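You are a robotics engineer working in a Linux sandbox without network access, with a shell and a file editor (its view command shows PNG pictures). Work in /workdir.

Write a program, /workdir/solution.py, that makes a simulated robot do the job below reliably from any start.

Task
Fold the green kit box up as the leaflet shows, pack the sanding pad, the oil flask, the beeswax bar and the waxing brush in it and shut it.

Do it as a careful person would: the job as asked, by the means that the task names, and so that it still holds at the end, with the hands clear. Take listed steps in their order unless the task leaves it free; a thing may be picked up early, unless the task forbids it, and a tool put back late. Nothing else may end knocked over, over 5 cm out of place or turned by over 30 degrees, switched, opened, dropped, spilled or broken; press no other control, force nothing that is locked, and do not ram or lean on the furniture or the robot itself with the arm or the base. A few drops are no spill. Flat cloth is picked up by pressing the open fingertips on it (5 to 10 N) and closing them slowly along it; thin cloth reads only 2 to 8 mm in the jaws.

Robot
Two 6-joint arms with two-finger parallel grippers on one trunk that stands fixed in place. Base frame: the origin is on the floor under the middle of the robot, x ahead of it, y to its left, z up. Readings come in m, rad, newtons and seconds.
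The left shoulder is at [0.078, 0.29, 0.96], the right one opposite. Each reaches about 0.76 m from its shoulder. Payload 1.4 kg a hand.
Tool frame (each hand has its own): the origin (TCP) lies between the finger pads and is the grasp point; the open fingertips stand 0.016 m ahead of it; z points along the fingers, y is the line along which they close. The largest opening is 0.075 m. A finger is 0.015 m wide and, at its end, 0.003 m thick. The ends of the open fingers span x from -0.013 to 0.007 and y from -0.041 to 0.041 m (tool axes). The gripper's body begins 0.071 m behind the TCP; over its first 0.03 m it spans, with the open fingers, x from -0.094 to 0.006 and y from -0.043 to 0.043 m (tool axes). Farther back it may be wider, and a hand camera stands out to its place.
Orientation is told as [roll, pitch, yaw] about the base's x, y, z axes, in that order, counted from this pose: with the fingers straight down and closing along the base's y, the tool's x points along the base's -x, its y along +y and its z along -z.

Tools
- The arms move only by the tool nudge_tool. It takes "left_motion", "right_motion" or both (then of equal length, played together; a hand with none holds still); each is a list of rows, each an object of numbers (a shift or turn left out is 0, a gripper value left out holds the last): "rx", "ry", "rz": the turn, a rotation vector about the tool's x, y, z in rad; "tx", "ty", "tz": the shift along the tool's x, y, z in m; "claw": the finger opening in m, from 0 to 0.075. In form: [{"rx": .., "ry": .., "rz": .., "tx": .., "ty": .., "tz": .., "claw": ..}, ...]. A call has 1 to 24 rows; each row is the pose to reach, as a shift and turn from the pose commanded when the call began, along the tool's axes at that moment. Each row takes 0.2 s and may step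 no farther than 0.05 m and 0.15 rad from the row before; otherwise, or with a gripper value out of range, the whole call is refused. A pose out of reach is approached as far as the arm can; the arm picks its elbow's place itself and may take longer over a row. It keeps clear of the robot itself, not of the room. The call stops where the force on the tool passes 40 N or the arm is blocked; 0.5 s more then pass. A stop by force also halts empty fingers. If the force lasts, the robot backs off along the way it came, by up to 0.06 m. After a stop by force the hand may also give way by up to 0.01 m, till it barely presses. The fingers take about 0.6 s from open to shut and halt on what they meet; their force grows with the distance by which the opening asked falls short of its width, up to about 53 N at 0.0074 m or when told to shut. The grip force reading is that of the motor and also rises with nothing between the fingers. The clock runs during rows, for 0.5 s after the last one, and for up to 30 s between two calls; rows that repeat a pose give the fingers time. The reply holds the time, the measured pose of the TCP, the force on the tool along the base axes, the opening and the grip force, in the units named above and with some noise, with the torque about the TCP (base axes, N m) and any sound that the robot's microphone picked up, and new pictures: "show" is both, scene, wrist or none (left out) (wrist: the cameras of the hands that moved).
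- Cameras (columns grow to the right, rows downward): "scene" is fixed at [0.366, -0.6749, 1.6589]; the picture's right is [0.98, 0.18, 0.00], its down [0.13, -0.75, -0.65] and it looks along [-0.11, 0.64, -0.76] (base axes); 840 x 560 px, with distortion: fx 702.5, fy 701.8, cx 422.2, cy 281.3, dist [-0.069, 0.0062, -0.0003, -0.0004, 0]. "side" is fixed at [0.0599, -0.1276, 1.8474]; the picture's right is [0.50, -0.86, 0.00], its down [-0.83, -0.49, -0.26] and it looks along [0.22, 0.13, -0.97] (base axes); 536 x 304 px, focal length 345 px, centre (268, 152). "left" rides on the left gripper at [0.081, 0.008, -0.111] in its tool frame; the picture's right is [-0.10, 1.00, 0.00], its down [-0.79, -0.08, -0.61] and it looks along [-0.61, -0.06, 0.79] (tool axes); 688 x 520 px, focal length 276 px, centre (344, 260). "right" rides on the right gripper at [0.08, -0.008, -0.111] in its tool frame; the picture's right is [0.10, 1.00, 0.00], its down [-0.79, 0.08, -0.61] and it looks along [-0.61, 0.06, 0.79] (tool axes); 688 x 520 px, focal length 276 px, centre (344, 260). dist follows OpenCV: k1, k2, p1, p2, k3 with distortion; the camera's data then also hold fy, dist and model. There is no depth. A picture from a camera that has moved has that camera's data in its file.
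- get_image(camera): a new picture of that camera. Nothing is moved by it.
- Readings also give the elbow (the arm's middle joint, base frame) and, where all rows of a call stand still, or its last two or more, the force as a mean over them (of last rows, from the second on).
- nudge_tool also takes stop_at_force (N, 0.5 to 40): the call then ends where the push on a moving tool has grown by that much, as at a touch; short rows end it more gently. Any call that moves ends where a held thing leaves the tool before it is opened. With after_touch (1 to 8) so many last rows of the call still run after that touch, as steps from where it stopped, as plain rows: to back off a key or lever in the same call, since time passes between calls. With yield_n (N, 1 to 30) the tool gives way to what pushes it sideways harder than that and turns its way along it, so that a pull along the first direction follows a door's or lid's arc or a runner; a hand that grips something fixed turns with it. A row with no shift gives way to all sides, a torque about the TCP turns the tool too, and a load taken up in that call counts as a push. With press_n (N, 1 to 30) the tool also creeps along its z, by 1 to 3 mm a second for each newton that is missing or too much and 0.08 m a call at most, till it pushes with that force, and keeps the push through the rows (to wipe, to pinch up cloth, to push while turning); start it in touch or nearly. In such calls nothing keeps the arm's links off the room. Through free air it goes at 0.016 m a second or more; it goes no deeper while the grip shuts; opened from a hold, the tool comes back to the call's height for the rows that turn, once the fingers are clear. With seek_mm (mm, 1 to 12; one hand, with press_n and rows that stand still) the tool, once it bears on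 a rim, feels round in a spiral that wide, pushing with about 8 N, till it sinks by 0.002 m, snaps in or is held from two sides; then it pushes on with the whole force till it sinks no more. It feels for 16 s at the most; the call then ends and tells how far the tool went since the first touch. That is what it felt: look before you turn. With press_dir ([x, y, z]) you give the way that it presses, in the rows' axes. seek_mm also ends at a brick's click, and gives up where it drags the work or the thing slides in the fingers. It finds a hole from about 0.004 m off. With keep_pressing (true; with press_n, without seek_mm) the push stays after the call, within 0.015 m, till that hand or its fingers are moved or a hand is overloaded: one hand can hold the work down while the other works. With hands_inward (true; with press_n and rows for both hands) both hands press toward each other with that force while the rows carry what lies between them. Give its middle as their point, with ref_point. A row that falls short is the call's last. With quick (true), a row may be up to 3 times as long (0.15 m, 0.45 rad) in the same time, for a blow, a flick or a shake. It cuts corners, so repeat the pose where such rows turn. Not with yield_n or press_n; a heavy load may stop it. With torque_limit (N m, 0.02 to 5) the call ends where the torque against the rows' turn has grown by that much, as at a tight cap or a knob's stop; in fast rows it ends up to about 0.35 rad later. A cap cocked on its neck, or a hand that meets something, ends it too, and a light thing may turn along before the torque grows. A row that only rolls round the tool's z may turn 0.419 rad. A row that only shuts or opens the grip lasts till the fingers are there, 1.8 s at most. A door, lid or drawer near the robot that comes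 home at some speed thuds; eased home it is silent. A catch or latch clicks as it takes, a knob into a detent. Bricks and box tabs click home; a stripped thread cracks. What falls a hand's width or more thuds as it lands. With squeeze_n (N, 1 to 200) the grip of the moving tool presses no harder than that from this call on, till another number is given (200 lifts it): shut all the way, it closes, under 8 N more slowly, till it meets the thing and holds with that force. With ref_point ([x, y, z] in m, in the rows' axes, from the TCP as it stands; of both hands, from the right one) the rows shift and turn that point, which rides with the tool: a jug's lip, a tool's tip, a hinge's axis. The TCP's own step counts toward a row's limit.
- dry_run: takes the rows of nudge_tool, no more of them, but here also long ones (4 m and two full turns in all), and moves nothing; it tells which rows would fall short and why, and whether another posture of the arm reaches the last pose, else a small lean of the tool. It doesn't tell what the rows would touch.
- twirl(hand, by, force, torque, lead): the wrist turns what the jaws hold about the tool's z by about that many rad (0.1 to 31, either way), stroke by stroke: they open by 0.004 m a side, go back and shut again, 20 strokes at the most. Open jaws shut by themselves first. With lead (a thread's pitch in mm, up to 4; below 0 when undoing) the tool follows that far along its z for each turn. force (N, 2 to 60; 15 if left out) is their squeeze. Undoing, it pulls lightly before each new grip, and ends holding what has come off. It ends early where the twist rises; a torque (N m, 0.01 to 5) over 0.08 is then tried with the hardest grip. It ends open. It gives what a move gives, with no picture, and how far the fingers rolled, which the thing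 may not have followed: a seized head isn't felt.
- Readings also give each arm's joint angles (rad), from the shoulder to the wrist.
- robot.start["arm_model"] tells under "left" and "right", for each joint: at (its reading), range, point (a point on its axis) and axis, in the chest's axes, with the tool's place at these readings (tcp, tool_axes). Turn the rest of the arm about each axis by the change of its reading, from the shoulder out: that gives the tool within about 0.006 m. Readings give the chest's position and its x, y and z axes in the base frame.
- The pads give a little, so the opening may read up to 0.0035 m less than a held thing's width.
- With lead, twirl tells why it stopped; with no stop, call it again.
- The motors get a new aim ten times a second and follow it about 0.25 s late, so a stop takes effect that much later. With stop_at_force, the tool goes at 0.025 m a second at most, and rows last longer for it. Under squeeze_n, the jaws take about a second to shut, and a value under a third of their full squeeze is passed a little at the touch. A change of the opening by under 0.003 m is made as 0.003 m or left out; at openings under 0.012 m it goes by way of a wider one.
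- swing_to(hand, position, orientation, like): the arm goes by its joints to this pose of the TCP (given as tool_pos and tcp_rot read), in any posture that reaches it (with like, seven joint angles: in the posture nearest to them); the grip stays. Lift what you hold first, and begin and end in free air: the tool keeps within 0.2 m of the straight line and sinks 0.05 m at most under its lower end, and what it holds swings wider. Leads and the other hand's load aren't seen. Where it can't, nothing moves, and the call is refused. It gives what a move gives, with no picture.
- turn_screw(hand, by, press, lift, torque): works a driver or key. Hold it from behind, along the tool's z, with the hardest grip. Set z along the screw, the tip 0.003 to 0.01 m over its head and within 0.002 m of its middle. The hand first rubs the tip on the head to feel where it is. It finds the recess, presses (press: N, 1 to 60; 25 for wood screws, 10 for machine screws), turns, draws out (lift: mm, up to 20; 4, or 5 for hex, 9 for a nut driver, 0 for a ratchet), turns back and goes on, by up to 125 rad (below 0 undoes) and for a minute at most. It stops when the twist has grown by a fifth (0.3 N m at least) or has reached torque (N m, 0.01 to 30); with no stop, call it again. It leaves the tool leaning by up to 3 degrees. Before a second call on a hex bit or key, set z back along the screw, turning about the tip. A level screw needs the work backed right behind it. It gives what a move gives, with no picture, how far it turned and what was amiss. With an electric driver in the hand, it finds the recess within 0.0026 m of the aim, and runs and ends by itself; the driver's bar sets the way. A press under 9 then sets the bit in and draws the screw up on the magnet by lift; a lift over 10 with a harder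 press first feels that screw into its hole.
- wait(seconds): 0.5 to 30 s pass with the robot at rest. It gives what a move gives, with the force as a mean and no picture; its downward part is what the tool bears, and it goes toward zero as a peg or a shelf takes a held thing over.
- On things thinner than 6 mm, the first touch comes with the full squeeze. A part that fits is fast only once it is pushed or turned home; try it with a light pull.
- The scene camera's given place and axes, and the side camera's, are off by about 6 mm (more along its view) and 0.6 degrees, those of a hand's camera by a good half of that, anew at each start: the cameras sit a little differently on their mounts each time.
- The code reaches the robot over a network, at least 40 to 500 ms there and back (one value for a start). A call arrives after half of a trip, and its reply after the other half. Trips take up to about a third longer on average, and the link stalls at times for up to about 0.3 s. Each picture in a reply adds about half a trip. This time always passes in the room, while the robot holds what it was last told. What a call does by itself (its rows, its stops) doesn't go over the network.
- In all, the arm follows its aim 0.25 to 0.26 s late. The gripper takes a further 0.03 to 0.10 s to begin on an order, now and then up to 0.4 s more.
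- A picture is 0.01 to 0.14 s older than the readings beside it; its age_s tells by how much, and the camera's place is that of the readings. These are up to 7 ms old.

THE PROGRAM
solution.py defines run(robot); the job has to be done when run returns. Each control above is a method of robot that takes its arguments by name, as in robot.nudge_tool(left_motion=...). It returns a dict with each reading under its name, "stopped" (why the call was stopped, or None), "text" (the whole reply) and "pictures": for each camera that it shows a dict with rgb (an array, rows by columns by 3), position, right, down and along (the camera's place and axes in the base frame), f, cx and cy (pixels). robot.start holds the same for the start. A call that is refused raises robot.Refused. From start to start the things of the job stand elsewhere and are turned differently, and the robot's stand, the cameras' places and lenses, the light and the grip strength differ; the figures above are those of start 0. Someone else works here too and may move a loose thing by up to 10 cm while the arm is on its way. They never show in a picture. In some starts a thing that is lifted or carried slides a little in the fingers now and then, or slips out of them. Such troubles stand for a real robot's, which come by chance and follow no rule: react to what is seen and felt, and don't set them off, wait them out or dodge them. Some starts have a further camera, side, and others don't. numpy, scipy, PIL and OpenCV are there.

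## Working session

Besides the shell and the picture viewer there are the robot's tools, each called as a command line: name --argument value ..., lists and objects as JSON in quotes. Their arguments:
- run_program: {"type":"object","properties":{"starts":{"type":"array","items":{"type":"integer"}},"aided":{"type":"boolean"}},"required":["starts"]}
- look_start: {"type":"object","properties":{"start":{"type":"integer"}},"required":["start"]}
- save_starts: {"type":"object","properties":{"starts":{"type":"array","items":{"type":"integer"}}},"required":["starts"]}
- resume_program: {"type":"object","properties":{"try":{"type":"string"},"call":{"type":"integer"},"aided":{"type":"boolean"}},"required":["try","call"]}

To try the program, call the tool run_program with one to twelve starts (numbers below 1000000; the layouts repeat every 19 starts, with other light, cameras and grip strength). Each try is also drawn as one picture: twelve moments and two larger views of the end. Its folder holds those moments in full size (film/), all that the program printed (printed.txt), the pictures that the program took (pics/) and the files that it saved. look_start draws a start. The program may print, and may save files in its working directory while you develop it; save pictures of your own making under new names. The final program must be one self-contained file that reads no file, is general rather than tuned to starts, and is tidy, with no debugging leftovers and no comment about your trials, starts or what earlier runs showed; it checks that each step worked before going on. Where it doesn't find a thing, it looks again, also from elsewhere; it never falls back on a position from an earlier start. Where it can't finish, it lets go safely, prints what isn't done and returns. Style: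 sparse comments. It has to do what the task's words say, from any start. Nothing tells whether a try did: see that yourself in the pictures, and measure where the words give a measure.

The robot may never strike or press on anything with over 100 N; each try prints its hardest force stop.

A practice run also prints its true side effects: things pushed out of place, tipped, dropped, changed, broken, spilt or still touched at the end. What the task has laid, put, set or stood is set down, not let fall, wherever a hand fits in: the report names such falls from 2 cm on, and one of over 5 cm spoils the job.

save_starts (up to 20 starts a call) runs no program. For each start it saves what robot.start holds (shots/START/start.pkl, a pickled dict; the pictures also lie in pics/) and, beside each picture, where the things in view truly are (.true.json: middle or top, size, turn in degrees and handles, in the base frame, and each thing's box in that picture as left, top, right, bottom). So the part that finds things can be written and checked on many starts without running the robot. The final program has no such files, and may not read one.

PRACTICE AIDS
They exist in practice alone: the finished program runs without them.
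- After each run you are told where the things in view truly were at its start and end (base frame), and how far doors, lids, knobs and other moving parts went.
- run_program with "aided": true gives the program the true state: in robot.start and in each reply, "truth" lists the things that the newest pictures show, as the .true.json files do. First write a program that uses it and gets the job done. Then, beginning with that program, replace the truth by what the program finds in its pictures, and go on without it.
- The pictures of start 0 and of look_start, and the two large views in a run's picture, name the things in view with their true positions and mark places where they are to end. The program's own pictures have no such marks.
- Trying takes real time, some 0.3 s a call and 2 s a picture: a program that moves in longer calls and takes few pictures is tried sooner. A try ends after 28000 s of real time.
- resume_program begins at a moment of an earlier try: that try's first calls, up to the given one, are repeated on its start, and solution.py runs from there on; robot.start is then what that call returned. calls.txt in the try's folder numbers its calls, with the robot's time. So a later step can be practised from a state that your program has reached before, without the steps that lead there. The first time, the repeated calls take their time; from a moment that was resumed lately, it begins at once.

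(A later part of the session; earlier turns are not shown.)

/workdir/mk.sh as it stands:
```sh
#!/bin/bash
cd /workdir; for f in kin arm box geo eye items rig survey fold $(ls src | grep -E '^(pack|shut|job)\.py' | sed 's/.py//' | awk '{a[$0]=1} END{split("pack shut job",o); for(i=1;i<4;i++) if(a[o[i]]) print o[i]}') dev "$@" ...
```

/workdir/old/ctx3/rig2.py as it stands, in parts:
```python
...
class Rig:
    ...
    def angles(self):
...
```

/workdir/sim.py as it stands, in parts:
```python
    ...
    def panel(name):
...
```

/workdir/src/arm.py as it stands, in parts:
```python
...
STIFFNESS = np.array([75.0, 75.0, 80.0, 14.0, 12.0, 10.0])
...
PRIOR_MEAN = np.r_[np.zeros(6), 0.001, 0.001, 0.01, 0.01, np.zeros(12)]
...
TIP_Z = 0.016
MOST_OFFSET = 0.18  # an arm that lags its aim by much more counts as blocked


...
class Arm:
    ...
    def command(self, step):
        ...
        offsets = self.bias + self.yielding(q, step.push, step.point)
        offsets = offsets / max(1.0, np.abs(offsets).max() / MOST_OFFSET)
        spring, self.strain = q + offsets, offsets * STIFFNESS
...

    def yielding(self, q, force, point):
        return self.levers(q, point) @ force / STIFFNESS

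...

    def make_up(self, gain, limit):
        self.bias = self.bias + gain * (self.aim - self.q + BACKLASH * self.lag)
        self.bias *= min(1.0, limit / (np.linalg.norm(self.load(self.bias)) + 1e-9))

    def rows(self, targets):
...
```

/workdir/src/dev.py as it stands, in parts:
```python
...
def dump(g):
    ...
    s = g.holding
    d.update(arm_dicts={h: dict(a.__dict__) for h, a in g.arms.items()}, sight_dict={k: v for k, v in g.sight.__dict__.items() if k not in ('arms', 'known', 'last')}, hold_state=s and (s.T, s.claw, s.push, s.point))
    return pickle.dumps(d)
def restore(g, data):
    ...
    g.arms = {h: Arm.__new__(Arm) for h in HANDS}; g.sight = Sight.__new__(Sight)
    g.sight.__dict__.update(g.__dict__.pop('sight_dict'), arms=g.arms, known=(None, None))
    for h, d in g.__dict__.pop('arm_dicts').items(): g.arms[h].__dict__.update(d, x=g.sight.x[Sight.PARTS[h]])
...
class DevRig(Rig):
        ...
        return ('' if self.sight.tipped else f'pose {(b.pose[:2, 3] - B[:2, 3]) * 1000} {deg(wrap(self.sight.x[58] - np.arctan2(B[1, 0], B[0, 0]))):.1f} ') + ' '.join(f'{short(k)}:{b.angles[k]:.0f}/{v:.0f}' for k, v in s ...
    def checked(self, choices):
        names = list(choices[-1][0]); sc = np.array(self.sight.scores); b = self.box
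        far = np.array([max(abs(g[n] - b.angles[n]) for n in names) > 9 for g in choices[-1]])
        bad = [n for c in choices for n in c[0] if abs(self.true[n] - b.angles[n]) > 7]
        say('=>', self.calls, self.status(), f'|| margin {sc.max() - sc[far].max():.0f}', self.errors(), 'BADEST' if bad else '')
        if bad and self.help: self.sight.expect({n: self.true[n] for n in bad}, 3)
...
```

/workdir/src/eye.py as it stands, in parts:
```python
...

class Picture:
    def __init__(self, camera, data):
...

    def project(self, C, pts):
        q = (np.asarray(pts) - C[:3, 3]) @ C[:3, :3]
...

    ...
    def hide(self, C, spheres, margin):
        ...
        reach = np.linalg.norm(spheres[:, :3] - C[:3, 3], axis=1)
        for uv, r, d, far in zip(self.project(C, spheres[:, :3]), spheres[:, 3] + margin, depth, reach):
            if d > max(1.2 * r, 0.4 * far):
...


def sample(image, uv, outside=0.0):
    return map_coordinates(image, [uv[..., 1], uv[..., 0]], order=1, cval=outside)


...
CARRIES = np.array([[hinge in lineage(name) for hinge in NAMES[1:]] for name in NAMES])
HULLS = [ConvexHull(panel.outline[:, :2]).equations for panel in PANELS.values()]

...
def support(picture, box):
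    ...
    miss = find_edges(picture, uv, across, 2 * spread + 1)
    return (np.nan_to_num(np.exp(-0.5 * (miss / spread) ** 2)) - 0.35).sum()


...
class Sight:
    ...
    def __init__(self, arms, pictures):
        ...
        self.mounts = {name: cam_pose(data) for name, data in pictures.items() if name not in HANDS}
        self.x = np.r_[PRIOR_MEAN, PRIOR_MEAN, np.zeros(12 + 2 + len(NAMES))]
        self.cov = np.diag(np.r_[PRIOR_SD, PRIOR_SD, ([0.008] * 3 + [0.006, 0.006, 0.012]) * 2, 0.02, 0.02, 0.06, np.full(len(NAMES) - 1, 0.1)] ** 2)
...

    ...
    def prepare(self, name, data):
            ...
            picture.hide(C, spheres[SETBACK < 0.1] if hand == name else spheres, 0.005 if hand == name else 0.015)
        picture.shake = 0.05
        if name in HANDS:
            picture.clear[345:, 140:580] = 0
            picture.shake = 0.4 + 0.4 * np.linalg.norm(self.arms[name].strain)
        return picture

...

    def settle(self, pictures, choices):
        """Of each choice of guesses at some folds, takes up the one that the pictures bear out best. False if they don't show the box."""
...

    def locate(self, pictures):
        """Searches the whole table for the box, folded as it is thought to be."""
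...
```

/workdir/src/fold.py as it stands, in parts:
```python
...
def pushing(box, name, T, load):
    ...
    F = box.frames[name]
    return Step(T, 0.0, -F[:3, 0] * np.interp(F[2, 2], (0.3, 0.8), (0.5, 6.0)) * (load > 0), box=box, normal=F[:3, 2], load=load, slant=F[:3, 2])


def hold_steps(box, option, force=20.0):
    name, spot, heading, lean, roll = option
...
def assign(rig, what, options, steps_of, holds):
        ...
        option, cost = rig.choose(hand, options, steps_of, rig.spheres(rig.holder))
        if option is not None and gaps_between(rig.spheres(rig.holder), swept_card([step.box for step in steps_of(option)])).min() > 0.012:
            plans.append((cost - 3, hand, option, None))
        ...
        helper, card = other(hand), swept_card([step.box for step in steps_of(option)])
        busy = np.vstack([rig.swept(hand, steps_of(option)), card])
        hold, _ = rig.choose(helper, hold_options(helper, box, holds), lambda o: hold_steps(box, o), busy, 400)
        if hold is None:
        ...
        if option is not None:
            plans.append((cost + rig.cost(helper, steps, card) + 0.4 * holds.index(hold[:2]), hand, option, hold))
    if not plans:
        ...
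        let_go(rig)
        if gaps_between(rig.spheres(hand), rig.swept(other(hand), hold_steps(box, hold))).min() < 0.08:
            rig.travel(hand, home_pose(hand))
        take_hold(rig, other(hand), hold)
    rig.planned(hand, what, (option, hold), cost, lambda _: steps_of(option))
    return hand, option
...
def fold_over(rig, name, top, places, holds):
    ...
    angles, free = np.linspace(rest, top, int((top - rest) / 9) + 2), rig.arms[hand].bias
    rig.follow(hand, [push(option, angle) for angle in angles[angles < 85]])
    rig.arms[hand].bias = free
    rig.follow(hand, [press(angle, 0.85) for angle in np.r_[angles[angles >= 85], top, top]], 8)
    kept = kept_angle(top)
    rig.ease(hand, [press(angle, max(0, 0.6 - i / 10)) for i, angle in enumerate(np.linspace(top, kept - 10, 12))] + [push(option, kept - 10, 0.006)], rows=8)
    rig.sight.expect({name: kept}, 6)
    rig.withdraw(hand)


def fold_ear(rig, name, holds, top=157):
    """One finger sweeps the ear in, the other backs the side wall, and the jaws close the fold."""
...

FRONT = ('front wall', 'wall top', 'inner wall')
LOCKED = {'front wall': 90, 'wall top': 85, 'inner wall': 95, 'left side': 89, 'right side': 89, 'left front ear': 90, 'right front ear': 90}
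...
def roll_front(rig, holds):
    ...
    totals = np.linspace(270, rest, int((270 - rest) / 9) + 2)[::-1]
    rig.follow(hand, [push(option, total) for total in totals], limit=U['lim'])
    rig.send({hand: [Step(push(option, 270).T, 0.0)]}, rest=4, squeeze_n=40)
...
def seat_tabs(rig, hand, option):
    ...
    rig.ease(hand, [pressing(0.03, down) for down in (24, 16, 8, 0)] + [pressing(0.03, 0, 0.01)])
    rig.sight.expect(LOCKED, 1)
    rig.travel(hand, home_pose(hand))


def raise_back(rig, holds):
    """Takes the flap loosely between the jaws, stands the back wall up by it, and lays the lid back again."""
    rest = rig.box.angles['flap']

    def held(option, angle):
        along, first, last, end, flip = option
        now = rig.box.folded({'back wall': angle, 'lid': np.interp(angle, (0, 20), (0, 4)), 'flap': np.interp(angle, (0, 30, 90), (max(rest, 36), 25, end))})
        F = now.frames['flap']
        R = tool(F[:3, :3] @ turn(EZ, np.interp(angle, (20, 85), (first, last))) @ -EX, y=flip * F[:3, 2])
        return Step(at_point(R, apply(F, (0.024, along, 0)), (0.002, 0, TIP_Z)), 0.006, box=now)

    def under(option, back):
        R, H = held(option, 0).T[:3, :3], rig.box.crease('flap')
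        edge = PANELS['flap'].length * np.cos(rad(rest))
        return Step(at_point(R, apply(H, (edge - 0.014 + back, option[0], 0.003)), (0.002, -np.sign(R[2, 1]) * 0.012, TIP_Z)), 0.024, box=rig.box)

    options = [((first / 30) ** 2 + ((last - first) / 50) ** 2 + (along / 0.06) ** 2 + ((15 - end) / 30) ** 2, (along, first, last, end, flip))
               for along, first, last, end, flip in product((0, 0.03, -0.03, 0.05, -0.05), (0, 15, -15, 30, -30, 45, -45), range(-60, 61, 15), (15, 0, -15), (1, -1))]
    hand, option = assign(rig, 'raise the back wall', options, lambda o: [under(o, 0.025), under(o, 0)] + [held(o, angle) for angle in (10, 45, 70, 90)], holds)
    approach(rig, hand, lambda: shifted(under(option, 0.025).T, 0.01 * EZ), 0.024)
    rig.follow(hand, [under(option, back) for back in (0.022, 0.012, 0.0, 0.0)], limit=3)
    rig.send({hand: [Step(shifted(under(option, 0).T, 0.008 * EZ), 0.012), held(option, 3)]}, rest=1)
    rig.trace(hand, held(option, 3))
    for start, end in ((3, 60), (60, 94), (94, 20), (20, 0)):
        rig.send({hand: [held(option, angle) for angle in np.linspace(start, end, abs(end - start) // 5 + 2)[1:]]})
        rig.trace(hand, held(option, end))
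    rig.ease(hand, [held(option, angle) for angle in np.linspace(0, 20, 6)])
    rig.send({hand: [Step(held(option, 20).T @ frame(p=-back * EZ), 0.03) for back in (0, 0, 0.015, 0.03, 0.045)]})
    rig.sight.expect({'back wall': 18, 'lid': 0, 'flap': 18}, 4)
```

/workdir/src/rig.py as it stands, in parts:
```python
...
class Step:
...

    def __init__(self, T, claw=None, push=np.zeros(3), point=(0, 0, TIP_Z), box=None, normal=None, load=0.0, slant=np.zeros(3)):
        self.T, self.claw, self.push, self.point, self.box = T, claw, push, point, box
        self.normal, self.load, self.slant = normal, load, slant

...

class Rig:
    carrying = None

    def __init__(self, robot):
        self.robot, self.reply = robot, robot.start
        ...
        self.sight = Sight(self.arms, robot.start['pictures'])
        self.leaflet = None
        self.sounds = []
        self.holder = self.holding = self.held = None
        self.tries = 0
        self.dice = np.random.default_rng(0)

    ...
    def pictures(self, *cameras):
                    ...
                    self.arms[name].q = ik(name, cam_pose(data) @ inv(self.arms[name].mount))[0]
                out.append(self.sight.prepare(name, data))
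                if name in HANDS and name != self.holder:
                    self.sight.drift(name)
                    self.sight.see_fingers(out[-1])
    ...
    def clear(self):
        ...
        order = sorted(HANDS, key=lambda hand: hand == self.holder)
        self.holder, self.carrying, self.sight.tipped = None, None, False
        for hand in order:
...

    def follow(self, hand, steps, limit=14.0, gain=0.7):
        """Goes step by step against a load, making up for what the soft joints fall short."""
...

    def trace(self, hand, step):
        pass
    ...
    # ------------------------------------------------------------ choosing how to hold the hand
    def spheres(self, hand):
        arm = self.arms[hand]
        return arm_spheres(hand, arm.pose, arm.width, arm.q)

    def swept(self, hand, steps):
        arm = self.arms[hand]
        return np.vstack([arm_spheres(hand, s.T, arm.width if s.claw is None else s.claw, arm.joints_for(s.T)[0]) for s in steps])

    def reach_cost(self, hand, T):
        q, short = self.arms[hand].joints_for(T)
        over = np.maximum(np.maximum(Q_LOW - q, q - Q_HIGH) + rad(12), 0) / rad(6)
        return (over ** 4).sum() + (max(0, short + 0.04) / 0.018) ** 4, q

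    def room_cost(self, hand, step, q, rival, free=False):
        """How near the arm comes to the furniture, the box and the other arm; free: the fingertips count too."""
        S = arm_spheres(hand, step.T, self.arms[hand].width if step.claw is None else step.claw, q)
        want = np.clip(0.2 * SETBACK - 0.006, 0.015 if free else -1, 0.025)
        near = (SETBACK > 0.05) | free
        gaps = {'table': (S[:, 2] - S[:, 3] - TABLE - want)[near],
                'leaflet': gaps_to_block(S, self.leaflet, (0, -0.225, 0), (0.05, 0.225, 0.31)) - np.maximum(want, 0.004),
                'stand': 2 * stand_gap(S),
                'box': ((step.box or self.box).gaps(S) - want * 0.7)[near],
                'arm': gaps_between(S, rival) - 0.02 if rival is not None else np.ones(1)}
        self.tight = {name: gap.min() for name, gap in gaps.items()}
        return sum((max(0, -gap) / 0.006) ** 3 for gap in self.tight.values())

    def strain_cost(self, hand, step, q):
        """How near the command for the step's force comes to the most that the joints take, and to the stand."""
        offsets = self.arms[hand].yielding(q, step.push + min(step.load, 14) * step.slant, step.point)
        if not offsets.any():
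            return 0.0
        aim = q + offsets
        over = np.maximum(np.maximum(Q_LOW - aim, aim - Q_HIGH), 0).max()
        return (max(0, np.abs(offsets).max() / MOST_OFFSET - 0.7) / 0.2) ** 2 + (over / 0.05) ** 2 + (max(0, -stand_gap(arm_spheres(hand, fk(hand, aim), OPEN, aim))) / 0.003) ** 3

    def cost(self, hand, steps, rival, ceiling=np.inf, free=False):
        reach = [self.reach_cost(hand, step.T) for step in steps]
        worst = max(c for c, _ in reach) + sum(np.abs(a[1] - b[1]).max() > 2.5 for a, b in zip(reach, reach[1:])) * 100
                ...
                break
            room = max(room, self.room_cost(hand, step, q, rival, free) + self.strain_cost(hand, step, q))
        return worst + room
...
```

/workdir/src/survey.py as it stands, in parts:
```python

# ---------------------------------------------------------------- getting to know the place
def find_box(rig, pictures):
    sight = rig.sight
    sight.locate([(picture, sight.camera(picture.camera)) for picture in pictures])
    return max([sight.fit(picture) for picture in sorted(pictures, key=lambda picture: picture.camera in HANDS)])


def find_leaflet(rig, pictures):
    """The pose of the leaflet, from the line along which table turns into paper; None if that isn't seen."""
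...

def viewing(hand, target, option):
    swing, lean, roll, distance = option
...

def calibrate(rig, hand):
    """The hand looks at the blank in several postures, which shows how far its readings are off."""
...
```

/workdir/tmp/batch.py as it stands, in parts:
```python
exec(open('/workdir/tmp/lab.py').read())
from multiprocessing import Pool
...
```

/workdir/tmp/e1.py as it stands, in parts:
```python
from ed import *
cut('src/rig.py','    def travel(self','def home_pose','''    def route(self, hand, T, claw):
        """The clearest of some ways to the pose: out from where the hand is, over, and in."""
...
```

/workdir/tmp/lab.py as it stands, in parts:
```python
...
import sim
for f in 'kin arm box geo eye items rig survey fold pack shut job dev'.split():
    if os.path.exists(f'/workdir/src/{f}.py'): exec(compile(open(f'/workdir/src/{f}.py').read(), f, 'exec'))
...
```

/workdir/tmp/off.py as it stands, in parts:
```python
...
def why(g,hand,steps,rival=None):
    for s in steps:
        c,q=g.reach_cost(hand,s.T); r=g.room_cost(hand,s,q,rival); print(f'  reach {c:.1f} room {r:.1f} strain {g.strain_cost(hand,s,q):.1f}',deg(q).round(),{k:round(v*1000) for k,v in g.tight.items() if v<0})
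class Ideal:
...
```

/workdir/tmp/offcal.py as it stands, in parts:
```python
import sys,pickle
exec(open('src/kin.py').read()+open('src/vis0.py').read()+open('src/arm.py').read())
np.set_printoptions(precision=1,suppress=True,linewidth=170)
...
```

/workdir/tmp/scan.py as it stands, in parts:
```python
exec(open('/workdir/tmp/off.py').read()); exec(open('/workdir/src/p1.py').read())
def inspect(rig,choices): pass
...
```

View /workdir/tmp/a.png

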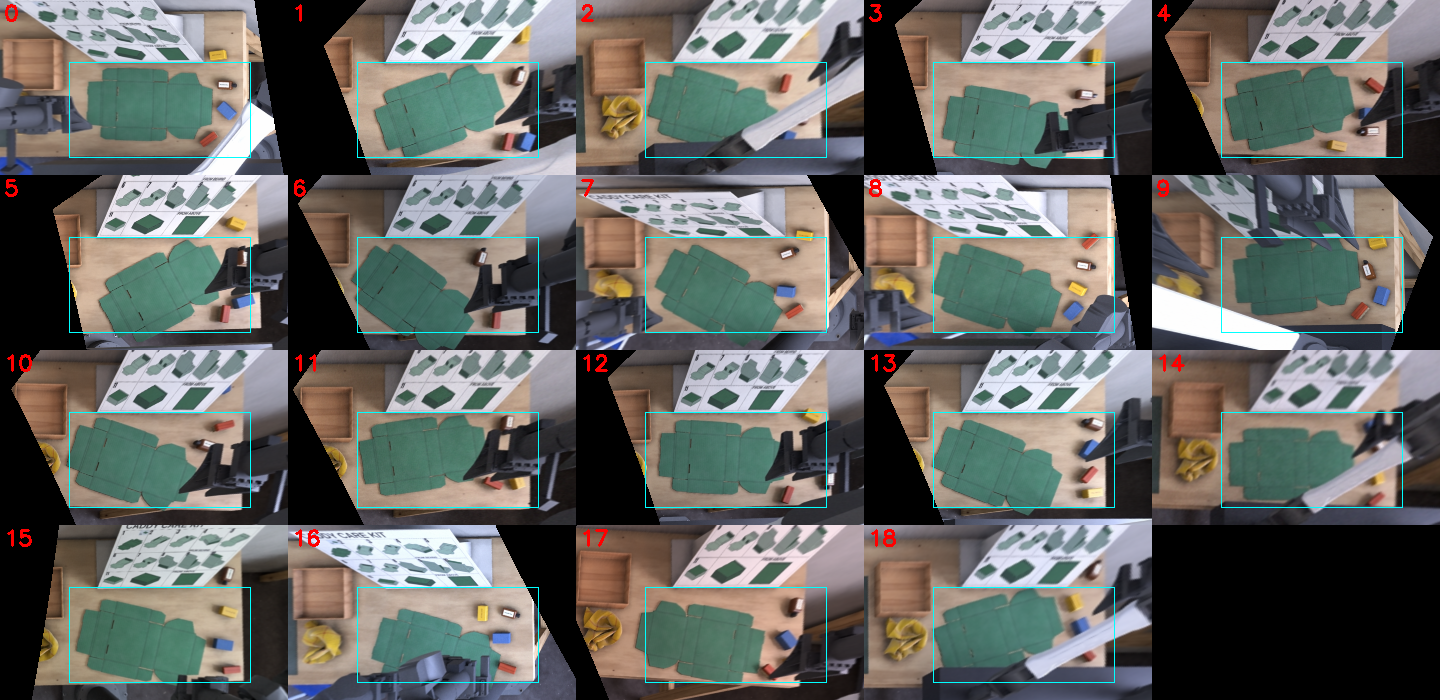

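```bash
cd /workdir; mkdir -p old/ctx9; cp src/*.py old/ctx9/; cat > tmp/e.py <<'E'
import sys; sys.path.insert(0,'/workdir/tmp'); from ed import *
sub('src/arm.py',"MOST_OFFSET = 0.18  # an arm that lags its aim by much more counts as blocked\n","")
sub('src/arm.py',"offsets / max(1.0, np.abs(offsets).max() / MOST_OFFSET)","offsets / max(1.0, self.overload(q, offsets))")
sub('src/arm.py',"    def yielding(",'''    def overload(self, q, offsets):
        """Above 1, the arm would lag its aim so far that it counts as blocked."""
        lag = jacobian(self.hand, q) @ offsets
        return max(np.abs(offsets).max() / 0.166, np.linalg.norm(lag[:3]) / 0.112, np.linalg.norm(lag[3:]) / 0.31)

    def yielding(''')
f='src/rig.py'
sub(f,"class Rig:\n    carrying = None\n\n","class Rig:\n")
sub(f,"        self.leaflet = None\n","        self.leaflet = self.span = self.carrying = self.wanted = None\n        self.items, self.lenses = {}, {}\n")
sub(f,"                out.append(self.sight.prepare(name, data))\n","                out.append(self.sight.prepare(name, data))\n                self.lenses[name] = out[-1].focal, out[-1].centre\n") if 0 else None
sub(f,"self.items, self.lenses = {}, {}","self.items = {}")
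cut(f,"    def follow(","    def trace(",'''    def follow(self, hand, steps, limit=14.0, gain=0.7, patience=0):
        """Goes step by step against a load, making up for what the soft joints fall short. With patience, a step that lags is repeated harder."""
        arm = self.arms[hand]
        free, extra = arm.bias, 0.0
        for step in steps:
            aim = apply(step.T, step.point)
            way = unit(aim - apply(arm.goal, step.point) + 1e-9) if step.normal is None else step.normal
            for left in range(patience, -1, -1):
                if step.normal is not None:
                    force = np.clip(0.7 * step.load + extra, 0, limit)
                    arm.bias = free + arm.yielding(arm.q, force * way, step.point)
                self.send({hand: [step]})
                self.trace(hand, step)
                behind, give = (aim - apply(arm.pose, step.point)) @ way, arm.yielding(arm.q, way, step.point)
                more = gain * behind / (give ** 2 @ STIFFNESS)
                again = left and behind > 0.004
                boost = max(0.0, 0.8 - more) if again else 0.0
                if step.normal is None:
                    arm.bias = arm.bias + boost * give
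                    again = arm.make_up(gain, limit) and again
                else:
                    extra, again = force - 0.7 * step.load + more + boost, again and force < limit
                if not again:
                    break

''')
sub('src/arm.py',"""        self.bias *= min(1.0, limit / (np.linalg.norm(self.load(self.bias)) + 1e-9))
""","""        share = np.linalg.norm(self.load(self.bias)) / limit
        self.bias /= max(1.0, share)
        return share < 1
""")
sub('src/arm.py',"    def make_up(self, gain, limit):\n",'    def make_up(self, gain, limit):\n        """Aims farther by what the joints fall short; False once that takes the limit\'s force."""\n')
cut(f,"    def spheres(","    def reach_cost(",'''    def spheres(self, hand):
        """Where the arm is, and where it is told to be."""
        arm = self.arms[hand]
        return arm_spheres(hand, arm.pose, arm.width, arm.q), arm_spheres(hand, arm.cmd, arm.width, ik(hand, arm.cmd)[0])

    def step_spheres(self, hand, step, q):
        arm = self.arms[hand]
        width = arm.width if step.claw is None else step.claw
        real, force = arm_spheres(hand, step.T, width, q), step.push + (0 if step.normal is None else step.load * step.normal)
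        if not force.any():
            return real, real, 0.0
        offsets = arm.yielding(q, force, step.point)
        overload = arm.overload(q, offsets)
        aim = q + offsets / max(1.0, overload)
        beyond = np.maximum(np.maximum(Q_LOW - aim, aim - Q_HIGH), 0).max()
        return real, arm_spheres(hand, fk(hand, aim), width, aim), (max(0, overload - 0.8) / 0.25) ** 2 + (beyond / 0.05) ** 2

    def swept(self, hand, steps):
        real, told, _ = zip(*(self.step_spheres(hand, step, self.arms[hand].joints_for(step.T)[0]) for step in steps))
        return np.vstack(real), np.vstack(told)

''')
cut(f,"    def room_cost(","    def cost(",'''    def room_cost(self, hand, step, q, rival, free=False):
        """How near the arm comes to the furniture, the work, the other arm and its own strength; free: the fingertips count too."""
        S, told, strain = self.step_spheres(hand, step, q)
        box = step.box or self.box
        want = np.clip(0.2 * SETBACK - 0.006, 0.015 if free else -1, 0.025)
        near = (SETBACK > 0.05) | free
        gaps = {'table': (S[:, 2] - S[:, 3] - TABLE - want)[near],
                'leaflet': gaps_to_block(S, self.leaflet, (0, -0.26, 0), (0.05, 0.26, 0.31)) - np.maximum(want, 0.004),
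                'stand': 2 * min(stand_gap(S), stand_gap(told) - 0.004),
                'box': (box.gaps(S) - want * 0.7)[near],
                'items': self.item_gaps(S) - np.maximum(want * 0.7, 0.002)}
        if rival:
            gaps['arm'] = min(gaps_between(S, rival[0]).min() - 0.016, gaps_between(told, rival[1]).min() - 0.026)
        if free and self.carrying and self.carrying[0] == hand:
            load = np.c_[apply(step.T, self.carrying[1]), np.full(len(self.carrying[1]), 0.015)]
            gaps['load'] = np.minimum(box.gaps(load), self.item_gaps(load))
        self.tight = {name: np.min(gap) for name, gap in gaps.items()}
        return strain + sum((max(0, -gap) / 0.006) ** 3 for gap in self.tight.values())

    def item_gaps(self, spheres):
        return np.min([np.ones(len(spheres))] + [gaps_to_block(spheres, F, ITEMS[name].low, ITEMS[name].high)
                                                 for name, F in self.items.items() if name != self.wanted], 0)

''')
sub(f," + self.strain_cost(hand, step, q))",")")
sub(f,"box=None, normal=None, load=0.0, slant=np.zeros(3)):","box=None, normal=None, load=0.0):")
sub(f,"self.normal, self.load, self.slant = normal, load, slant","self.normal, self.load = normal, load")
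sub(f,"self.holder, self.carrying, self.sight.tipped = None, None, False","self.holder, self.carrying, self.wanted, self.sight.tipped = None, None, None, False")
f='src/fold.py'
sub(f,", load=load, slant=F[:3, 2])",", load=load)")
sub(f,"def hold_steps(box, option, force=20.0):","def hold_steps(box, option, force=16.0):")
sub(f,"gaps_between(rig.spheres(rig.holder), swept_card(","gaps_between(rig.spheres(rig.holder)[0], swept_card(")
sub(f,"        busy = np.vstack([rig.swept(hand, steps_of(option)), card])\n","        real, told = rig.swept(hand, steps_of(option))\n")
sub(f,"lambda o: hold_steps(box, o), busy, 400)","lambda o: hold_steps(box, o), (np.vstack([real, card]), told), 400)")
sub(f,"rig.cost(helper, steps, card)","rig.cost(helper, steps, (card, told[-1:]))")
sub(f,"gaps_between(rig.spheres(hand), rig.swept(other(hand), hold_steps(box, hold))).min()","gaps_between(rig.spheres(hand)[0], rig.swept(other(hand), hold_steps(box, hold))[0]).min()")
sub(f,"[push(option, angle) for angle in angles[angles < 85]])","[push(option, angle) for angle in angles[angles < 85]], patience=3)")
sub(f,"np.r_[angles[angles >= 85], top, top]], 8)","np.r_[angles[angles >= 85], top]], 8, patience=2)")
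sub(f,"limit=U['lim'])","limit=U['lim'], patience=U['pat'])")
sub(f,"lim=5,","lim=6, pat=2,")
sub('tmp/off.py'," strain {g.strain_cost(hand,s,q):.1f}","")
E
python3 tmp/e.py; cat tmp/cov.sh; cat tmp/cover.py; cat tmp/scan.py
```

```text
#!/bin/bash
cd /workdir/tmp; export OMP_NUM_THREADS=1 OPENBLAS_NUM_THREADS=1; r=$1; shift
echo ${@:-0 1 2 3 4 5 6 7 8 9 10 11 12 13 14 15 16 17 18} | xargs -n1 -P2 python3 cover.py $r 2>&1 | sort -n -s
exec(open('/workdir/tmp/off.py').read()); exec(open('/workdir/src/p1.py').read())
def inspect(rig,choices): pass
out=[]
def say(*a):
    s=' '.join(map(str,a)); log.write(s+'\n')
    m=re.match(r'([lr]) (.*?) \(.*cost (-?[\d.]+)',s)
    if m: out.append(m[1].upper()+('^' if 'lift' in m[2] else '')+''.join(w[0] for w in m[2].split()[2:] or [m[2]])+(f':{float(m[3]):.0f}' if float(m[3])>7 else ''))
    if 'TRAVEL' in s: out.append('T'+s.split()[-1])
    if 'SETBACK' in s: out.append('[SB]')
first,last=sys.argv[1].split('-')
for n in map(int,sys.argv[2:]):
    log=open(f'/workdir/tmp/cov_{n}.txt','w'); out.clear(); t=time.time()
    names=[a for a,_ in STAGES]
    g=fresh(n) if first=='sides' else restore(DevRig.__new__(DevRig),open(f'/workdir/tmp/cov_{n}_{names[names.index(first)-1]}.pkl','rb').read())
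    dry(g); g.verbose=False; g.blind=True; g.held_state=lambda:None; g.errors=lambda:''; g.reply=g.robot.reply()
    def mark(name):
        keep={k:g.__dict__.pop(k) for k in list(g.__dict__) if callable(g.__dict__[k])}
        open(f'/workdir/tmp/cov_{n}_{name}.pkl','wb').write(dump(g)); g.__dict__.update(keep)
    g.mark=mark; g.peek=lambda:None
    try:
        if first=='sides':
            for h in HANDS: g.travel(h,home_pose(h))
        stages(g,first,last)
    except Trouble as e: out.append('!! '+str(e))
    print(n,f'{time.time()-t:.0f}s',' '.join(out),flush=True)
exec(open('/workdir/tmp/off.py').read()); exec(open('/workdir/src/p1.py').read())
def inspect(rig,choices): pass
out=[]
def say(*a):
    s=' '.join(map(str,a))
    m=re.match(r'([lr]) (.*?) \(.*cost (-?[\d.]+)',s)
    if m: out.append(m[1].upper()+('^' if 'lift' in m[2] else '')+''.join(w[0] for w in m[2].split()[2:] or [m[2]])+f':{float(m[3]):.0f}')
    if 'SETBACK' in s: out.append('[SB]')
x,y,yaw=map(float,sys.argv[1].split(','))
def make(angles):
    g=restore(DevRig.__new__(DevRig),open('/workdir/tmp/cov_15_tray.pkl','rb').read())
    dry(g); g.verbose=False; g.blind=True; g.held_state=lambda:None; g.errors=lambda:''; g.reply=g.robot.reply(); g.peek=lambda:None
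    g.sight.x[56:59]=x,y,rad(yaw-180); g.leaflet=frame(turn(EY,33),(x+0.22,0.03,TABLE)); g.holder=None; g.sight.expect(angles)
    def travel(h,T,claw=None):
        a=g.arms[h]; a.aim=a.spring=a.q=a.joints_for(T)[0]; a.cmd=fk(h,a.aim); g.send({h:[Step(T,claw)]})
    g.travel=travel
    for h in HANDS: g.travel(h,home_pose(h))
    return g
E_={'left back ear':88,'right back ear':88}
for angles,f in (({},lambda g:fold_ears(g,'back')),(E_,fold_back),({**E_,'back wall':18,'flap':18},fold_lid),({**E_,'back wall':18,'flap':55,'left wing':91,'right wing':91},lambda g:shut_lid(g,ON_RIM))):
    try: f(make(angles))
    except (Trouble,TypeError) as e: out.append('!!'+str(e)[10:30].replace(' ','_'))
    out.append('|')
print(sys.argv[1],' '.join(out),flush=True)
```

```bash
cd /workdir; cat > src/place.py <<'E'


# ---------------------------------------------------------------- laying the blank straight
def rim(box, names=NAMES):
    """Points along the cut edges, as spheres just over the table."""
    pts = np.vstack([apply(box.frames[name], EDGE_AT[EDGE_PANEL == NAMES.index(name)]) for name in names])
    return np.c_[pts[:, :2], np.full(len(pts), TABLE + 0.005), np.zeros(len(pts))]


def slid(start, goal, share):
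    middle = frame(p=(0, -0.06, 0))
    return between(start @ middle, goal @ middle, share) @ inv(middle)


def best_place(rig):
    """The pose, clear of the things around, in which both arms get at the blank best; None if it lies well enough."""
    start, own = rig.box.pose, rig.box.moved(np.eye(4))
    edge, wall = rig.leaflet[0, 3] - DEPTH, rig.leaflet[0, 3]
    facing = np.sign(start[0, 0])
    parts = [(rim(own, names)[::3], room) for names, room in ((['flap'], 0.05), (['inner wall'], 0.035), (['left wing', 'right wing'], 0.025))]
    whole = rim(own)[::2]

    def at(pose, spheres):
        return np.c_[apply(pose, spheres[:, :3] - TABLE * EZ * 0)[:, :2], spheres[:, 2:]]

    def awkward(pose):
        x, y = pose[0, 3], pose[1, 3] * facing
        return ((deg(np.arcsin(pose[1, 0])) / 5) ** 2 + (max(0, abs(x - 0.395) - 0.01) / 0.02) ** 2 + (max(0, y - 0.12) / 0.05) ** 2 + (max(0, 0.09 - y) / 0.03) ** 2
                + (max(0, edge + 0.115 - x) / 0.008) ** 2 + (max(0, x + 0.18 - wall) / 0.008) ** 2)

    def crowded(pose):
        cost = sum(4 * (max(0, 1 - rig.item_gaps(at(pose, pts)).min() / room)) ** 2 for pts, room in parts)
        count = int(np.linalg.norm(at(pose, whole) - at(start, whole), axis=1).max() / 0.02) + 1
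        path = np.vstack([at(slid(start, pose, t), whole) for t in np.arange(1, count + 1) / count])
        beyond = max(0, path[:, 1].max() - rig.span[1], path[:, 0].max() - max(wall - 0.01, at(start, whole)[:, 0].max()))
        return cost + (beyond / 0.01) ** 2 + (max(0, min(0.012, rig.item_gaps(at(start, whole)).min()) - rig.item_gaps(path).min()) / 0.003) ** 2

    poses = [frame(turn(EZ, 90 - 90 * facing + yaw), (x, start[1, 3] + dy, TABLE))
             for yaw, x, dy in product((0, 4, -4, 8, -8, 13, -13), np.arange(0.34, 0.47, 0.0125), np.arange(-0.09, 0.091, 0.015))]
    best, pick = awkward(start) + crowded(start) - 2.5, None
    for dislike, pose in sorted(((awkward(pose) + 5 * np.linalg.norm(pose[:3, 3] - start[:3, 3]), pose) for pose in poses), key=lambda pair: pair[0]):
        if dislike >= best:
            break
        best, pick = min((best, pick), (dislike + crowded(pose), pose), key=lambda pair: pair[0])
    return pick


def slide(rig, goal, force=10.0):
    """Both hands press their fingertips on the card and draw it over the table."""
    ends = [[('base', (0, 0.05)), ('base', (0, 0.02))], [('lid', (0.1, 0)), ('lid', (0.06, 0))]][::int(np.sign(goal[0, 0]))]
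    holds, rival = {}, None

    def dragging(hold, box, share, part=1.0):
        step, ahead = (hold_steps(box.moved(slid(box.pose, goal, t)), hold, force * part)[0] for t in (share, share + 0.01))
        step.push = step.push + 0.5 * force * part * unit(ahead.T[:3, 3] - step.T[:3, 3] + 1e-9) * (0 < share < 1)
        step.box = box.moved(slid(box.pose, goal, share))
        return step

    for hand, spots in zip(HANDS, ends):
        holds[hand], cost = rig.choose(hand, hold_options(hand, rig.box, spots), lambda o: [dragging(o, rig.box, t) for t in (0.01, 0.99)], rival)
        if holds[hand] is None:
            raise Setback('no way to slide the blank')
        rival = rig.swept(hand, [dragging(holds[hand], rig.box, t) for t in (0.01, 0.99)])
        rig.planned(hand, 'slide it', holds[hand], cost, lambda o: [dragging(o, rig.box, t) for t in (0.01, 0.99)])
    for hand in HANDS:
        approach(rig, hand, lambda: shifted(dragging(holds[hand], rig.box, 0).T, 0.01 * EZ), 0.0)
    box = rig.box
    for arm in rig.arms.values():
        arm.bias = np.zeros(6)
    rig.send({hand: [dragging(holds[hand], box, 0, part) for part in (0, 0, 0.3, 0.7, 1)] for hand in HANDS})
    count = int(max(np.linalg.norm(dragging(hold, box, 1).T - dragging(hold, box, 0).T) for hold in holds.values()) / 0.02) + 2
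    for shares in np.linspace(0, 0.99, 2 * count + 1)[1:].reshape(-1, 2):
        rig.send({hand: [dragging(holds[hand], box, t) for t in shares] for hand in HANDS})
        for hand in HANDS:
            rig.trace(hand, dragging(holds[hand], box, shares[-1]))
            rig.arms[hand].make_up(0.5, 3)
    last = {}
    for hand, arm in rig.arms.items():
        step = dragging(holds[hand], box, 1)
        T = shifted(step.T, (tip_of(arm.pose) - tip_of(step.T)) * [1, 1, 0])
        last[hand] = [Step(T, 0.0, step.push * part, step.point) for part in (0.8, 0.4, 0.1)] + [Step(shifted(T, z * EZ)) for z in (0.005, 0.02, 0.045, 0.07)]
        arm.bias = np.zeros(6)
    rig.send(last)
    rig.sight.x[Sight.BOX:Sight.BOX + 3] = goal[0, 3], goal[1, 3], np.arctan2(goal[1, 0], goal[0, 0])


def square_up(rig):
    for _ in range(2):
        goal = best_place(rig)
        if goal is None or rig.box.angles['back wall'] > 9:
            return
        say('GOAL', goal[:2, 3] * 1000, deg(np.arctan2(goal[1, 0], goal[0, 0])).round(), rig.status())
        let_go(rig)
        try:
            slide(rig, goal)
        except Setback as why:
            say('SETBACK', why)
            rig.clear()
        rig.sight.loosen(0.012)
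        if not rig.look('scene', *HANDS):
            seek_box(rig)
E
cat > tmp/e.py <<'E'
import sys; sys.path.insert(0,'/workdir/tmp'); from ed import *
sub('src/place.py',"spheres[:, :3] - TABLE * EZ * 0)","spheres[:, :3])")
f='src/fold.py'
cut(f,"def fold_ear(","FRONT = (",'''def fold_ear(rig, name, holds, top=163, loose=0.0048):
    """Takes the ear loosely between the jaws and turns it in, far past square and back."""
    rest, upward = rig.box.angles[name], np.sign(rig.box.crease(name)[2, 1])

    def held(option, angle, claw=loose, lift=0.0, pull=0.0):
        out, first, last, ahead, flip = option
        now, askew = rig.box.folded({name: angle}), max(0, ahead - angle + rest)
        F = now.frames[name]
        axes = (F @ bend(askew))[:3, :3]
        R = tool(axes @ turn(EZ, np.interp(angle, (0, top), (first, last))) @ (-upward * EY), y=flip * axes[:, 2])
        T = at_point(R, apply(F, (out, 0.002 * upward, 0)), (0.002, 0, TIP_Z + lift))
        return Step(T, claw + 0.025 * np.sin(rad(askew)), pull * resistance(name, angle, rest) / out * F[:3, 2], box=now)

    options = [((first / 22) ** 2 + (last / 22) ** 2 + (ahead / 16) ** 2 + (0.047 - out) * 100, (out, first, last, ahead, flip))
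               for out, first, last, ahead, flip in product((0.047, 0.04), (0, 12, -12, 24, -24), (0, 12, -12, 24, -24), (0, 15, 30), (1, -1))]
    hand, option = assign(rig, 'fold the ' + name, options, lambda o: [held(o, rest, 0.026, 0.025)] + [held(o, a) for a in (rest, 45, 85, 125, top) if a >= rest], holds)
    approach(rig, hand, lambda: held(option, rest, 0.026, 0.03).T, 0.026)
    rig.follow(hand, [held(option, rest, 0.026, lift) for lift in (0.012, 0)], limit=2)
    rig.send({hand: [held(option, rest)]}, rest=1, squeeze_n=200)
    for angles in np.array_split(np.linspace(rest, top, int((top - rest) / 7) + 5)[1:], 4):
        rig.send({hand: [held(option, angle, pull=0.8) for angle in angles]})
        rig.trace(hand, held(option, angles[-1]))
        rig.arms[hand].make_up(0.6, 2)
    kept = kept_angle(top - 6)
    rig.ease(hand, [held(option, angle) for angle in np.linspace(top, kept, 11)])
    rig.send({hand: [held(option, kept, 0.024, lift) for lift in (0, 0, 0.012, 0.03, 0.05)]})
    rig.sight.expect({name: kept}, 6)
    rig.sight.doubt([PANELS[name].parent], 3)


''')
cut(f,"def raise_back(",None,'''def raise_back(rig, holds):
    """Takes the flap loosely between the jaws, stands the back wall up by it, and lays the lid back again."""
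    rest = rig.box.angles['flap']

    def held(option, angle):
        along, steep, first, last, end, flip = option
        now = rig.box.folded({'back wall': angle, 'lid': np.interp(angle, (0, 20), (0, 4)), 'flap': np.interp(angle, (0, 10, 30, 90), (steep, steep - 8, 25, end))})
        F = now.frames['flap']
        R = tool(F[:3, :3] @ turn(EZ, np.interp(angle, (20, 85), (first, last))) @ -EX, y=flip * F[:3, 2])
        return Step(at_point(R, apply(F, (0.024, along, 0)), (0.002, 0, TIP_Z)), 0.006, box=now)

    def under(option, back, lift=0.0):
        R, H = held(option, 0).T[:3, :3], rig.box.crease('flap')
        edge = PANELS['flap'].length * np.cos(rad(rest))
        return Step(at_point(R, apply(H, (edge - 0.014 + back, option[0], 0.003 + lift)), (0.002, -np.sign(R[2, 1]) * 0.015, TIP_Z)), 0.03, box=rig.box)

    options = [((first / 30) ** 2 + ((last - first) / 50) ** 2 + (along / 0.06) ** 2 + ((15 - end) / 30) ** 2 + (steep - 36) / 10, (along, steep, first, last, end, flip))
               for along, steep, first, last, end, flip in product((0, 0.03, -0.03, 0.05, -0.05), (36, 48, 60), (0, 15, -15, 30, -30), range(-60, 61, 20), (15, 0, -15), (1, -1))]
    hand, option = assign(rig, 'raise the back wall', options, lambda o: [under(o, 0.022), under(o, 0)] + [held(o, angle) for angle in (10, 45, 70, 90)], holds)
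    approach(rig, hand, lambda: under(option, 0.022, 0.02).T, 0.03)
    rig.follow(hand, [under(option, *place) for place in ((0.022, 0.007), (0.02, 0), (0.01, 0), (0, 0), (0, 0))], limit=3)
    rig.send({hand: [Step(under(option, 0, 0.008).T, 0.014), held(option, 3)]}, rest=1, squeeze_n=200)
    rig.trace(hand, held(option, 3))
    for start, end in ((3, 60), (60, 94), (94, 20), (20, 0)):
        rig.send({hand: [held(option, angle) for angle in np.linspace(start, end, abs(end - start) // 5 + 2)[1:]]})
        rig.trace(hand, held(option, end))
    rig.ease(hand, [held(option, angle) for angle in np.linspace(0, 20, 6)])
    rig.send({hand: [Step(held(option, 20).T @ frame(p=-back * EZ), 0.03) for back in (0, 0, 0.015, 0.03, 0.045)]})
    rig.sight.expect({'back wall': 18, 'lid': 0, 'flap': max(rest, kept_angle(option[1]))}, 4)
''')
sub(f,"    rig.sight.expect({name: kept}, 6)\n    rig.withdraw(hand)\n","    rig.sight.expect({name: kept}, 6)\n    rig.sight.doubt([ear for ear in NAMES if PANELS[ear].parent == name], 5)\n    rig.withdraw(hand)\n")
sub(f,"    rig.sight.expect(LOCKED, 1)\n    rig.travel(hand, home_pose(hand))\n","    rig.sight.expect(LOCKED, 1 if 'click' in rig.sounds else 4)\n    rig.withdraw(hand, 0.05)\n")
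sub(f,"    rig.planned(hand, what, (option, hold)","    rig.worker = hand\n    rig.planned(hand, what, (option, hold)")
sub('src/rig.py',"        self.tries = 0\n","        self.worker, self.tries = 'right', 0\n")
# ---- eye
f='src/eye.py'
cut(f,"class Picture:","    def project(",'''class Lens:
    def __init__(self, camera, data):
        self.camera = camera
        self.focal = np.array([data['f'], data.get('fy', data['f'])])
        self.centre = np.array([data['cx'], data['cy']]) - 0.5
        self.dist = np.array(data.get('dist', np.zeros(5)), float)
        self.clear = np.ones(np.shape(data['rgb'])[:2], np.float32)
        if camera in HANDS:
            self.clear[345:, 140:580] = 0

''')
sub(f,"def sample(image",'''class Picture(Lens):
    def __init__(self, camera, data):
        super().__init__(camera, data)
        self.rgb = cv2.GaussianBlur(np.asarray(data['rgb'], np.float32), (0, 0), 0.7)
        red, green, blue = self.rgb.transpose(2, 0, 1)
        self.green = (green - np.maximum(red, 0.85 * blue)) / (cv2.GaussianBlur(green + red, (0, 0), 5) + 10)


def sample(image''')
cut(f,"        picture.shake = 0.05","        return picture","        picture.shake = 0.4 + 0.4 * np.linalg.norm(self.arms[name].strain) if name in HANDS else 0.05\n")
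sub(f,"        self.x = np.r_[PRIOR_MEAN, PRIOR_MEAN,","        self.lenses = {hand: Lens(hand, pictures[hand]) for hand in HANDS}\n        self.x = np.r_[PRIOR_MEAN, PRIOR_MEAN,")
sub(f,"""    return (np.nan_to_num(np.exp(-0.5 * (miss / spread) ** 2)) - 0.35).sum()
""","""    return (np.nan_to_num(np.exp(-0.5 * (miss / spread) ** 2)) - 0.35).sum() + coverage(picture, C, box) / AREA


AREA = 100e-6


def coverage(picture, C, box):
    \"\"\"The green area that the box's shape takes up in the picture, less the area that it takes up without green.\"\"\"
    mask = np.zeros(picture.green.shape, np.uint8)
    for F, solid in zip(box.frames.values(), SOLIDS):
        pts = apply(F, solid)
        if ((pts - C[:3, 3]) @ C[:3, 2]).min() > 0.01:
            cv2.fillConvexPoly(mask, cv2.convexHull(np.int32(8 * picture.project(C, pts))), 1, shift=3)
    return cv2.mean(picture.greenness, mask)[0] * cv2.countNonZero(mask) * (np.linalg.norm(box.pose[:3, 3] - C[:3, 3]) / picture.focal[0]) ** 2
""")
sub(f,"HULLS = [","SOLIDS = [np.vstack([panel.outline + EZ * s * CARD / 3 for s in (1, -1)]) for panel in PANELS.values()]\nHULLS = [")
sub(f,"        picture.shake = 0.4","        picture.greenness = np.clip(2 * picture.green / GREEN - 1, -1, 1) * picture.clear\n        picture.shake = 0.4")
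cut(f,"    def settle(","    def locate(",'''    def aligned(self, pictures, names):
        """The pictures in which the box is found by the panels that these folds don't move."""
        still = [name for name in NAMES if not set(names) & set(lineage(name))]
        return [picture for picture in pictures if self.fit(picture, still, commit=False) > 0.6]

    def decide(self, pictures, guesses):
        """Takes up the guess at some folds that the pictures bear out best, and tells by how much it beats any that is unlike it."""
        box = self.box
        angles = np.array([list(guess.values()) for guess in guesses])
        scores = np.array([sum(support(picture, box.folded(guess)) for picture in pictures) for guess in guesses])
        best = np.argmax(scores - np.minimum(2, np.abs(angles - [box.angles[name] for name in guesses[0]]).sum(1) / 15))
        self.expect(guesses[best], 2.5)
        return scores[best] - scores[np.abs((angles - angles[best]).sum(1)) > 10].max()

''')
sub('src/survey.py',"def find_leaflet(",'''def seek_box(rig):
    rig.clear()
    for spot in ((0.4, 0.15), (0.4, 0), (0.45, 0.25)):
        if find_box(rig, rig.pictures(*ALL_CAMERAS)) > 0.6:
            return
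        look_at(rig, 'left', (*spot, TABLE))
    raise Trouble('the box is not to be seen')


def find_leaflet(''')
sub('src/survey.py',"# ---------------------------------------------------------------- getting to know the place\n","# ---------------------------------------------------------------- getting to know the place\nALL_CAMERAS = ('scene', 'side') + HANDS\nDEPTH = 0.375  # of the table, in front of the leaflet\n\n\n")
cut('src/survey.py',"def viewing(","def calibrate(",'''def viewing(hand, target, option, aside=-0.01):
    swing, lean, roll, distance = option
    way = BASES[hand] - target
    R = turn(EZ, deg(np.arctan2(way[1], way[0])) + swing) @ turn(EY, lean) @ turn(EZ, 180 - swing + roll) @ DOWN
    return at_point(R, target, (aside, 0, distance))


def look_at(rig, hand, target, poorness=lambda C: 0.0, distances=(0.08, 0.12, 0.17)):
    """Brings the hand's camera over the target, where its view is the least poor."""
    arm, options = rig.arms[hand], []
    for option in product((0, 35, -35), (0, 17, 34, 50), (0, 40, -40, 80, -80), distances):
        T = viewing(hand, np.array(target), option, 0.02)
        if rig.reach_cost(hand, T)[0] < 3:
            effort = 4 * np.linalg.norm(T[:3, 3] - arm.pose[:3, 3]) + 0.4 * np.linalg.norm(logm(T[:3, :3].T @ arm.pose[:3, :3]))
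            options.append((effort + poorness(T @ arm.camera_mount()) + rig.tries * rig.dice.random(), T))
    T, _ = rig.choose(hand, options, lambda T: [Step(T, OPEN)], rig.spheres(other(hand)), free=True)
    if T is not None:
        rig.travel(hand, T, OPEN)


def look_at_folds(rig, hand, names, before):
    """Goes to where the edges in the picture tell most about these folds, away from the places that it has looked from."""
    box, lens, rival = rig.box, rig.sight.lenses[hand], rig.spheres(other(hand))[0]
    moved = [name for name in NAMES if set(names) & set(lineage(name))]

    def poorness(C):
        pts, _, across, owner = visible_edges(lens, C, box, moved)
        rays = (pts - C[:3, 3])[:, None] * np.linspace(0.2, 1, 9)[:, None] + C[:3, 3]
        free = gaps_between(np.c_[rays.reshape(-1, 3), np.full(rays.size // 3, 0.015)], rival).reshape(-1, 9).min(1) > 0
        shifts = edge_slopes(lens, C, box, pts, across, owner, False)[free][:, [8 + NAMES.index(name) for name in names]]
        telling = np.minimum(1, (2 * shifts) ** 2).sum(0).min()
        return 30 / (2 + telling) + sum(6 * np.exp(-(np.linalg.norm(C[:3, 3] - place) / 0.08) ** 2) for place in before)
    look_at(rig, hand, np.mean([apply(box.frames[name], PANELS[name].outline.mean(0)) for name in names], 0), poorness, (0.07, 0.11))


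def inspect(rig, choices, sure=6.0):
    """Measures some folds, from further places till the pictures leave no doubt. Each choice is a list of guesses."""
    names, seen, before, hand = [name for guesses in choices for name in guesses[0]], [], [], rig.worker
    for left in (3, 2, 1, 0):
        rig.sight.loosen(0.002)
        pictures = rig.sight.aligned(rig.pictures(hand, *([] if seen else ['scene', 'side'])), names)
        seen += pictures
        margin = min([rig.sight.decide(seen, guesses) for guesses in choices]) if seen else 0
        if margin > sure or not left:
            break
        before.append(rig.sight.camera(hand)[:3, 3])
        if left == 2 and not seen:
            seek_box(rig)
        if left == 1 and not rig.holder:
            hand = other(hand)
        look_at_folds(rig, hand, names, before)
    for picture in pictures:
        rig.sight.fit(picture)
    rig.checked(choices, margin, len(before))


''')
f='src/dev.py'
cut(f,"    def checked(","        bad =","    def checked(self, choices, margin, views):\n        b = self.box\n")
sub(f,"f'|| margin {sc.max() - sc[far].max():.0f}'","f'|| m {margin:.0f} v{views}'")
sub(f,"if abs(self.true[n] - b.angles[n]) > 7]","if abs(sum(self.true[k] - b.angles[k] for k in c[0])) > 8]")
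sub(f,"if k not in ('arms', 'known', 'last')}","if k not in ('arms', 'known', 'last', 'lenses')}")
sub(f,"arms=g.arms, known=(None, None))","arms=g.arms, known=(None, None), lenses={h: Lens(h, dict(f=276, cx=344, cy=260, rgb=np.zeros((520, 688), bool))) for h in HANDS})\n    for k, v in dict(items={}, wanted=None, carrying=None, worker='right', span=None).items(): g.__dict__.setdefault(k, v)")
sub('mk.sh',"survey fold $(ls","survey fold place $(ls")
for f in ('tmp/off.py','tmp/lab.py'): sub(f,"survey fold pack","survey fold place pack")
E
python3 tmp/e.py; sed -n 1,8p src/job.py | head -3; cat tmp/v2.py | head -30
```

```text
# ---------------------------------------------------------------- the job
exec(open('/workdir/tmp/v0.py').read()); exec(open('/workdir/src/caldata.py').read())
ims=[]
for n in (15,9):
    L=pickle.load(open(f'/workdir/runs/003_start{n}/log.pkl','rb')); st=L[0]['reply']; b=st['truth'][0]
    Bt=frame(turn(EZ,b['yaw']+180),(*b['centre'][:2],TABLE))
    arms={h:Arm(h,st) for h in HANDS}; S=Sight(arms,st['pictures'])
    P={c:S.prepare(c,d) for c,d in st['pictures'].items()}
    S.locate([(p,S.camera(c)) for c,p in P.items()])
    for c in ('scene','side','left','right'): S.fit(P[c])
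    for e in L[1:]:
        for h,d in e['reply']['pictures'].items():
            a=arms[h]; a.cmd=e['cmd'][h]; a.read(e['reply']); S.drift(h)
            tip=lambda: apply(inv(S.box.pose)@a.pose,(0,0,TIP_Z))
            ref=apply(inv(Bt)@a.true_pose(a.q,a.lag,np.array(CAL[n,h][0])),(0,0,TIP_Z))
            t0=tip(); p=S.prepare(h,d); tips=[]
            for side in (1,-1) if a.width>.03 else (0,):
                u=p.project(a.camera_mount(np.array(CAL[n,h][0])),[APEX+[0,side*(a.width/2+APEX_Y),0]])[0]; v=fingertip(p,u)
                if v is not None: tips.append((side,(v-u).round(1).tolist()))
            S.see_fingers(p); f=S.fit(p)
            print(n,h[0],f'{f:.2f}/{S.last[2]}/{S.last[3]:.0f}','corr',(tip()-t0)*1000,'vs off',(tip()-ref)*1000,tips)
    for h in HANDS: print((arms[h].x-CAL[n,h][0])*1000)
```

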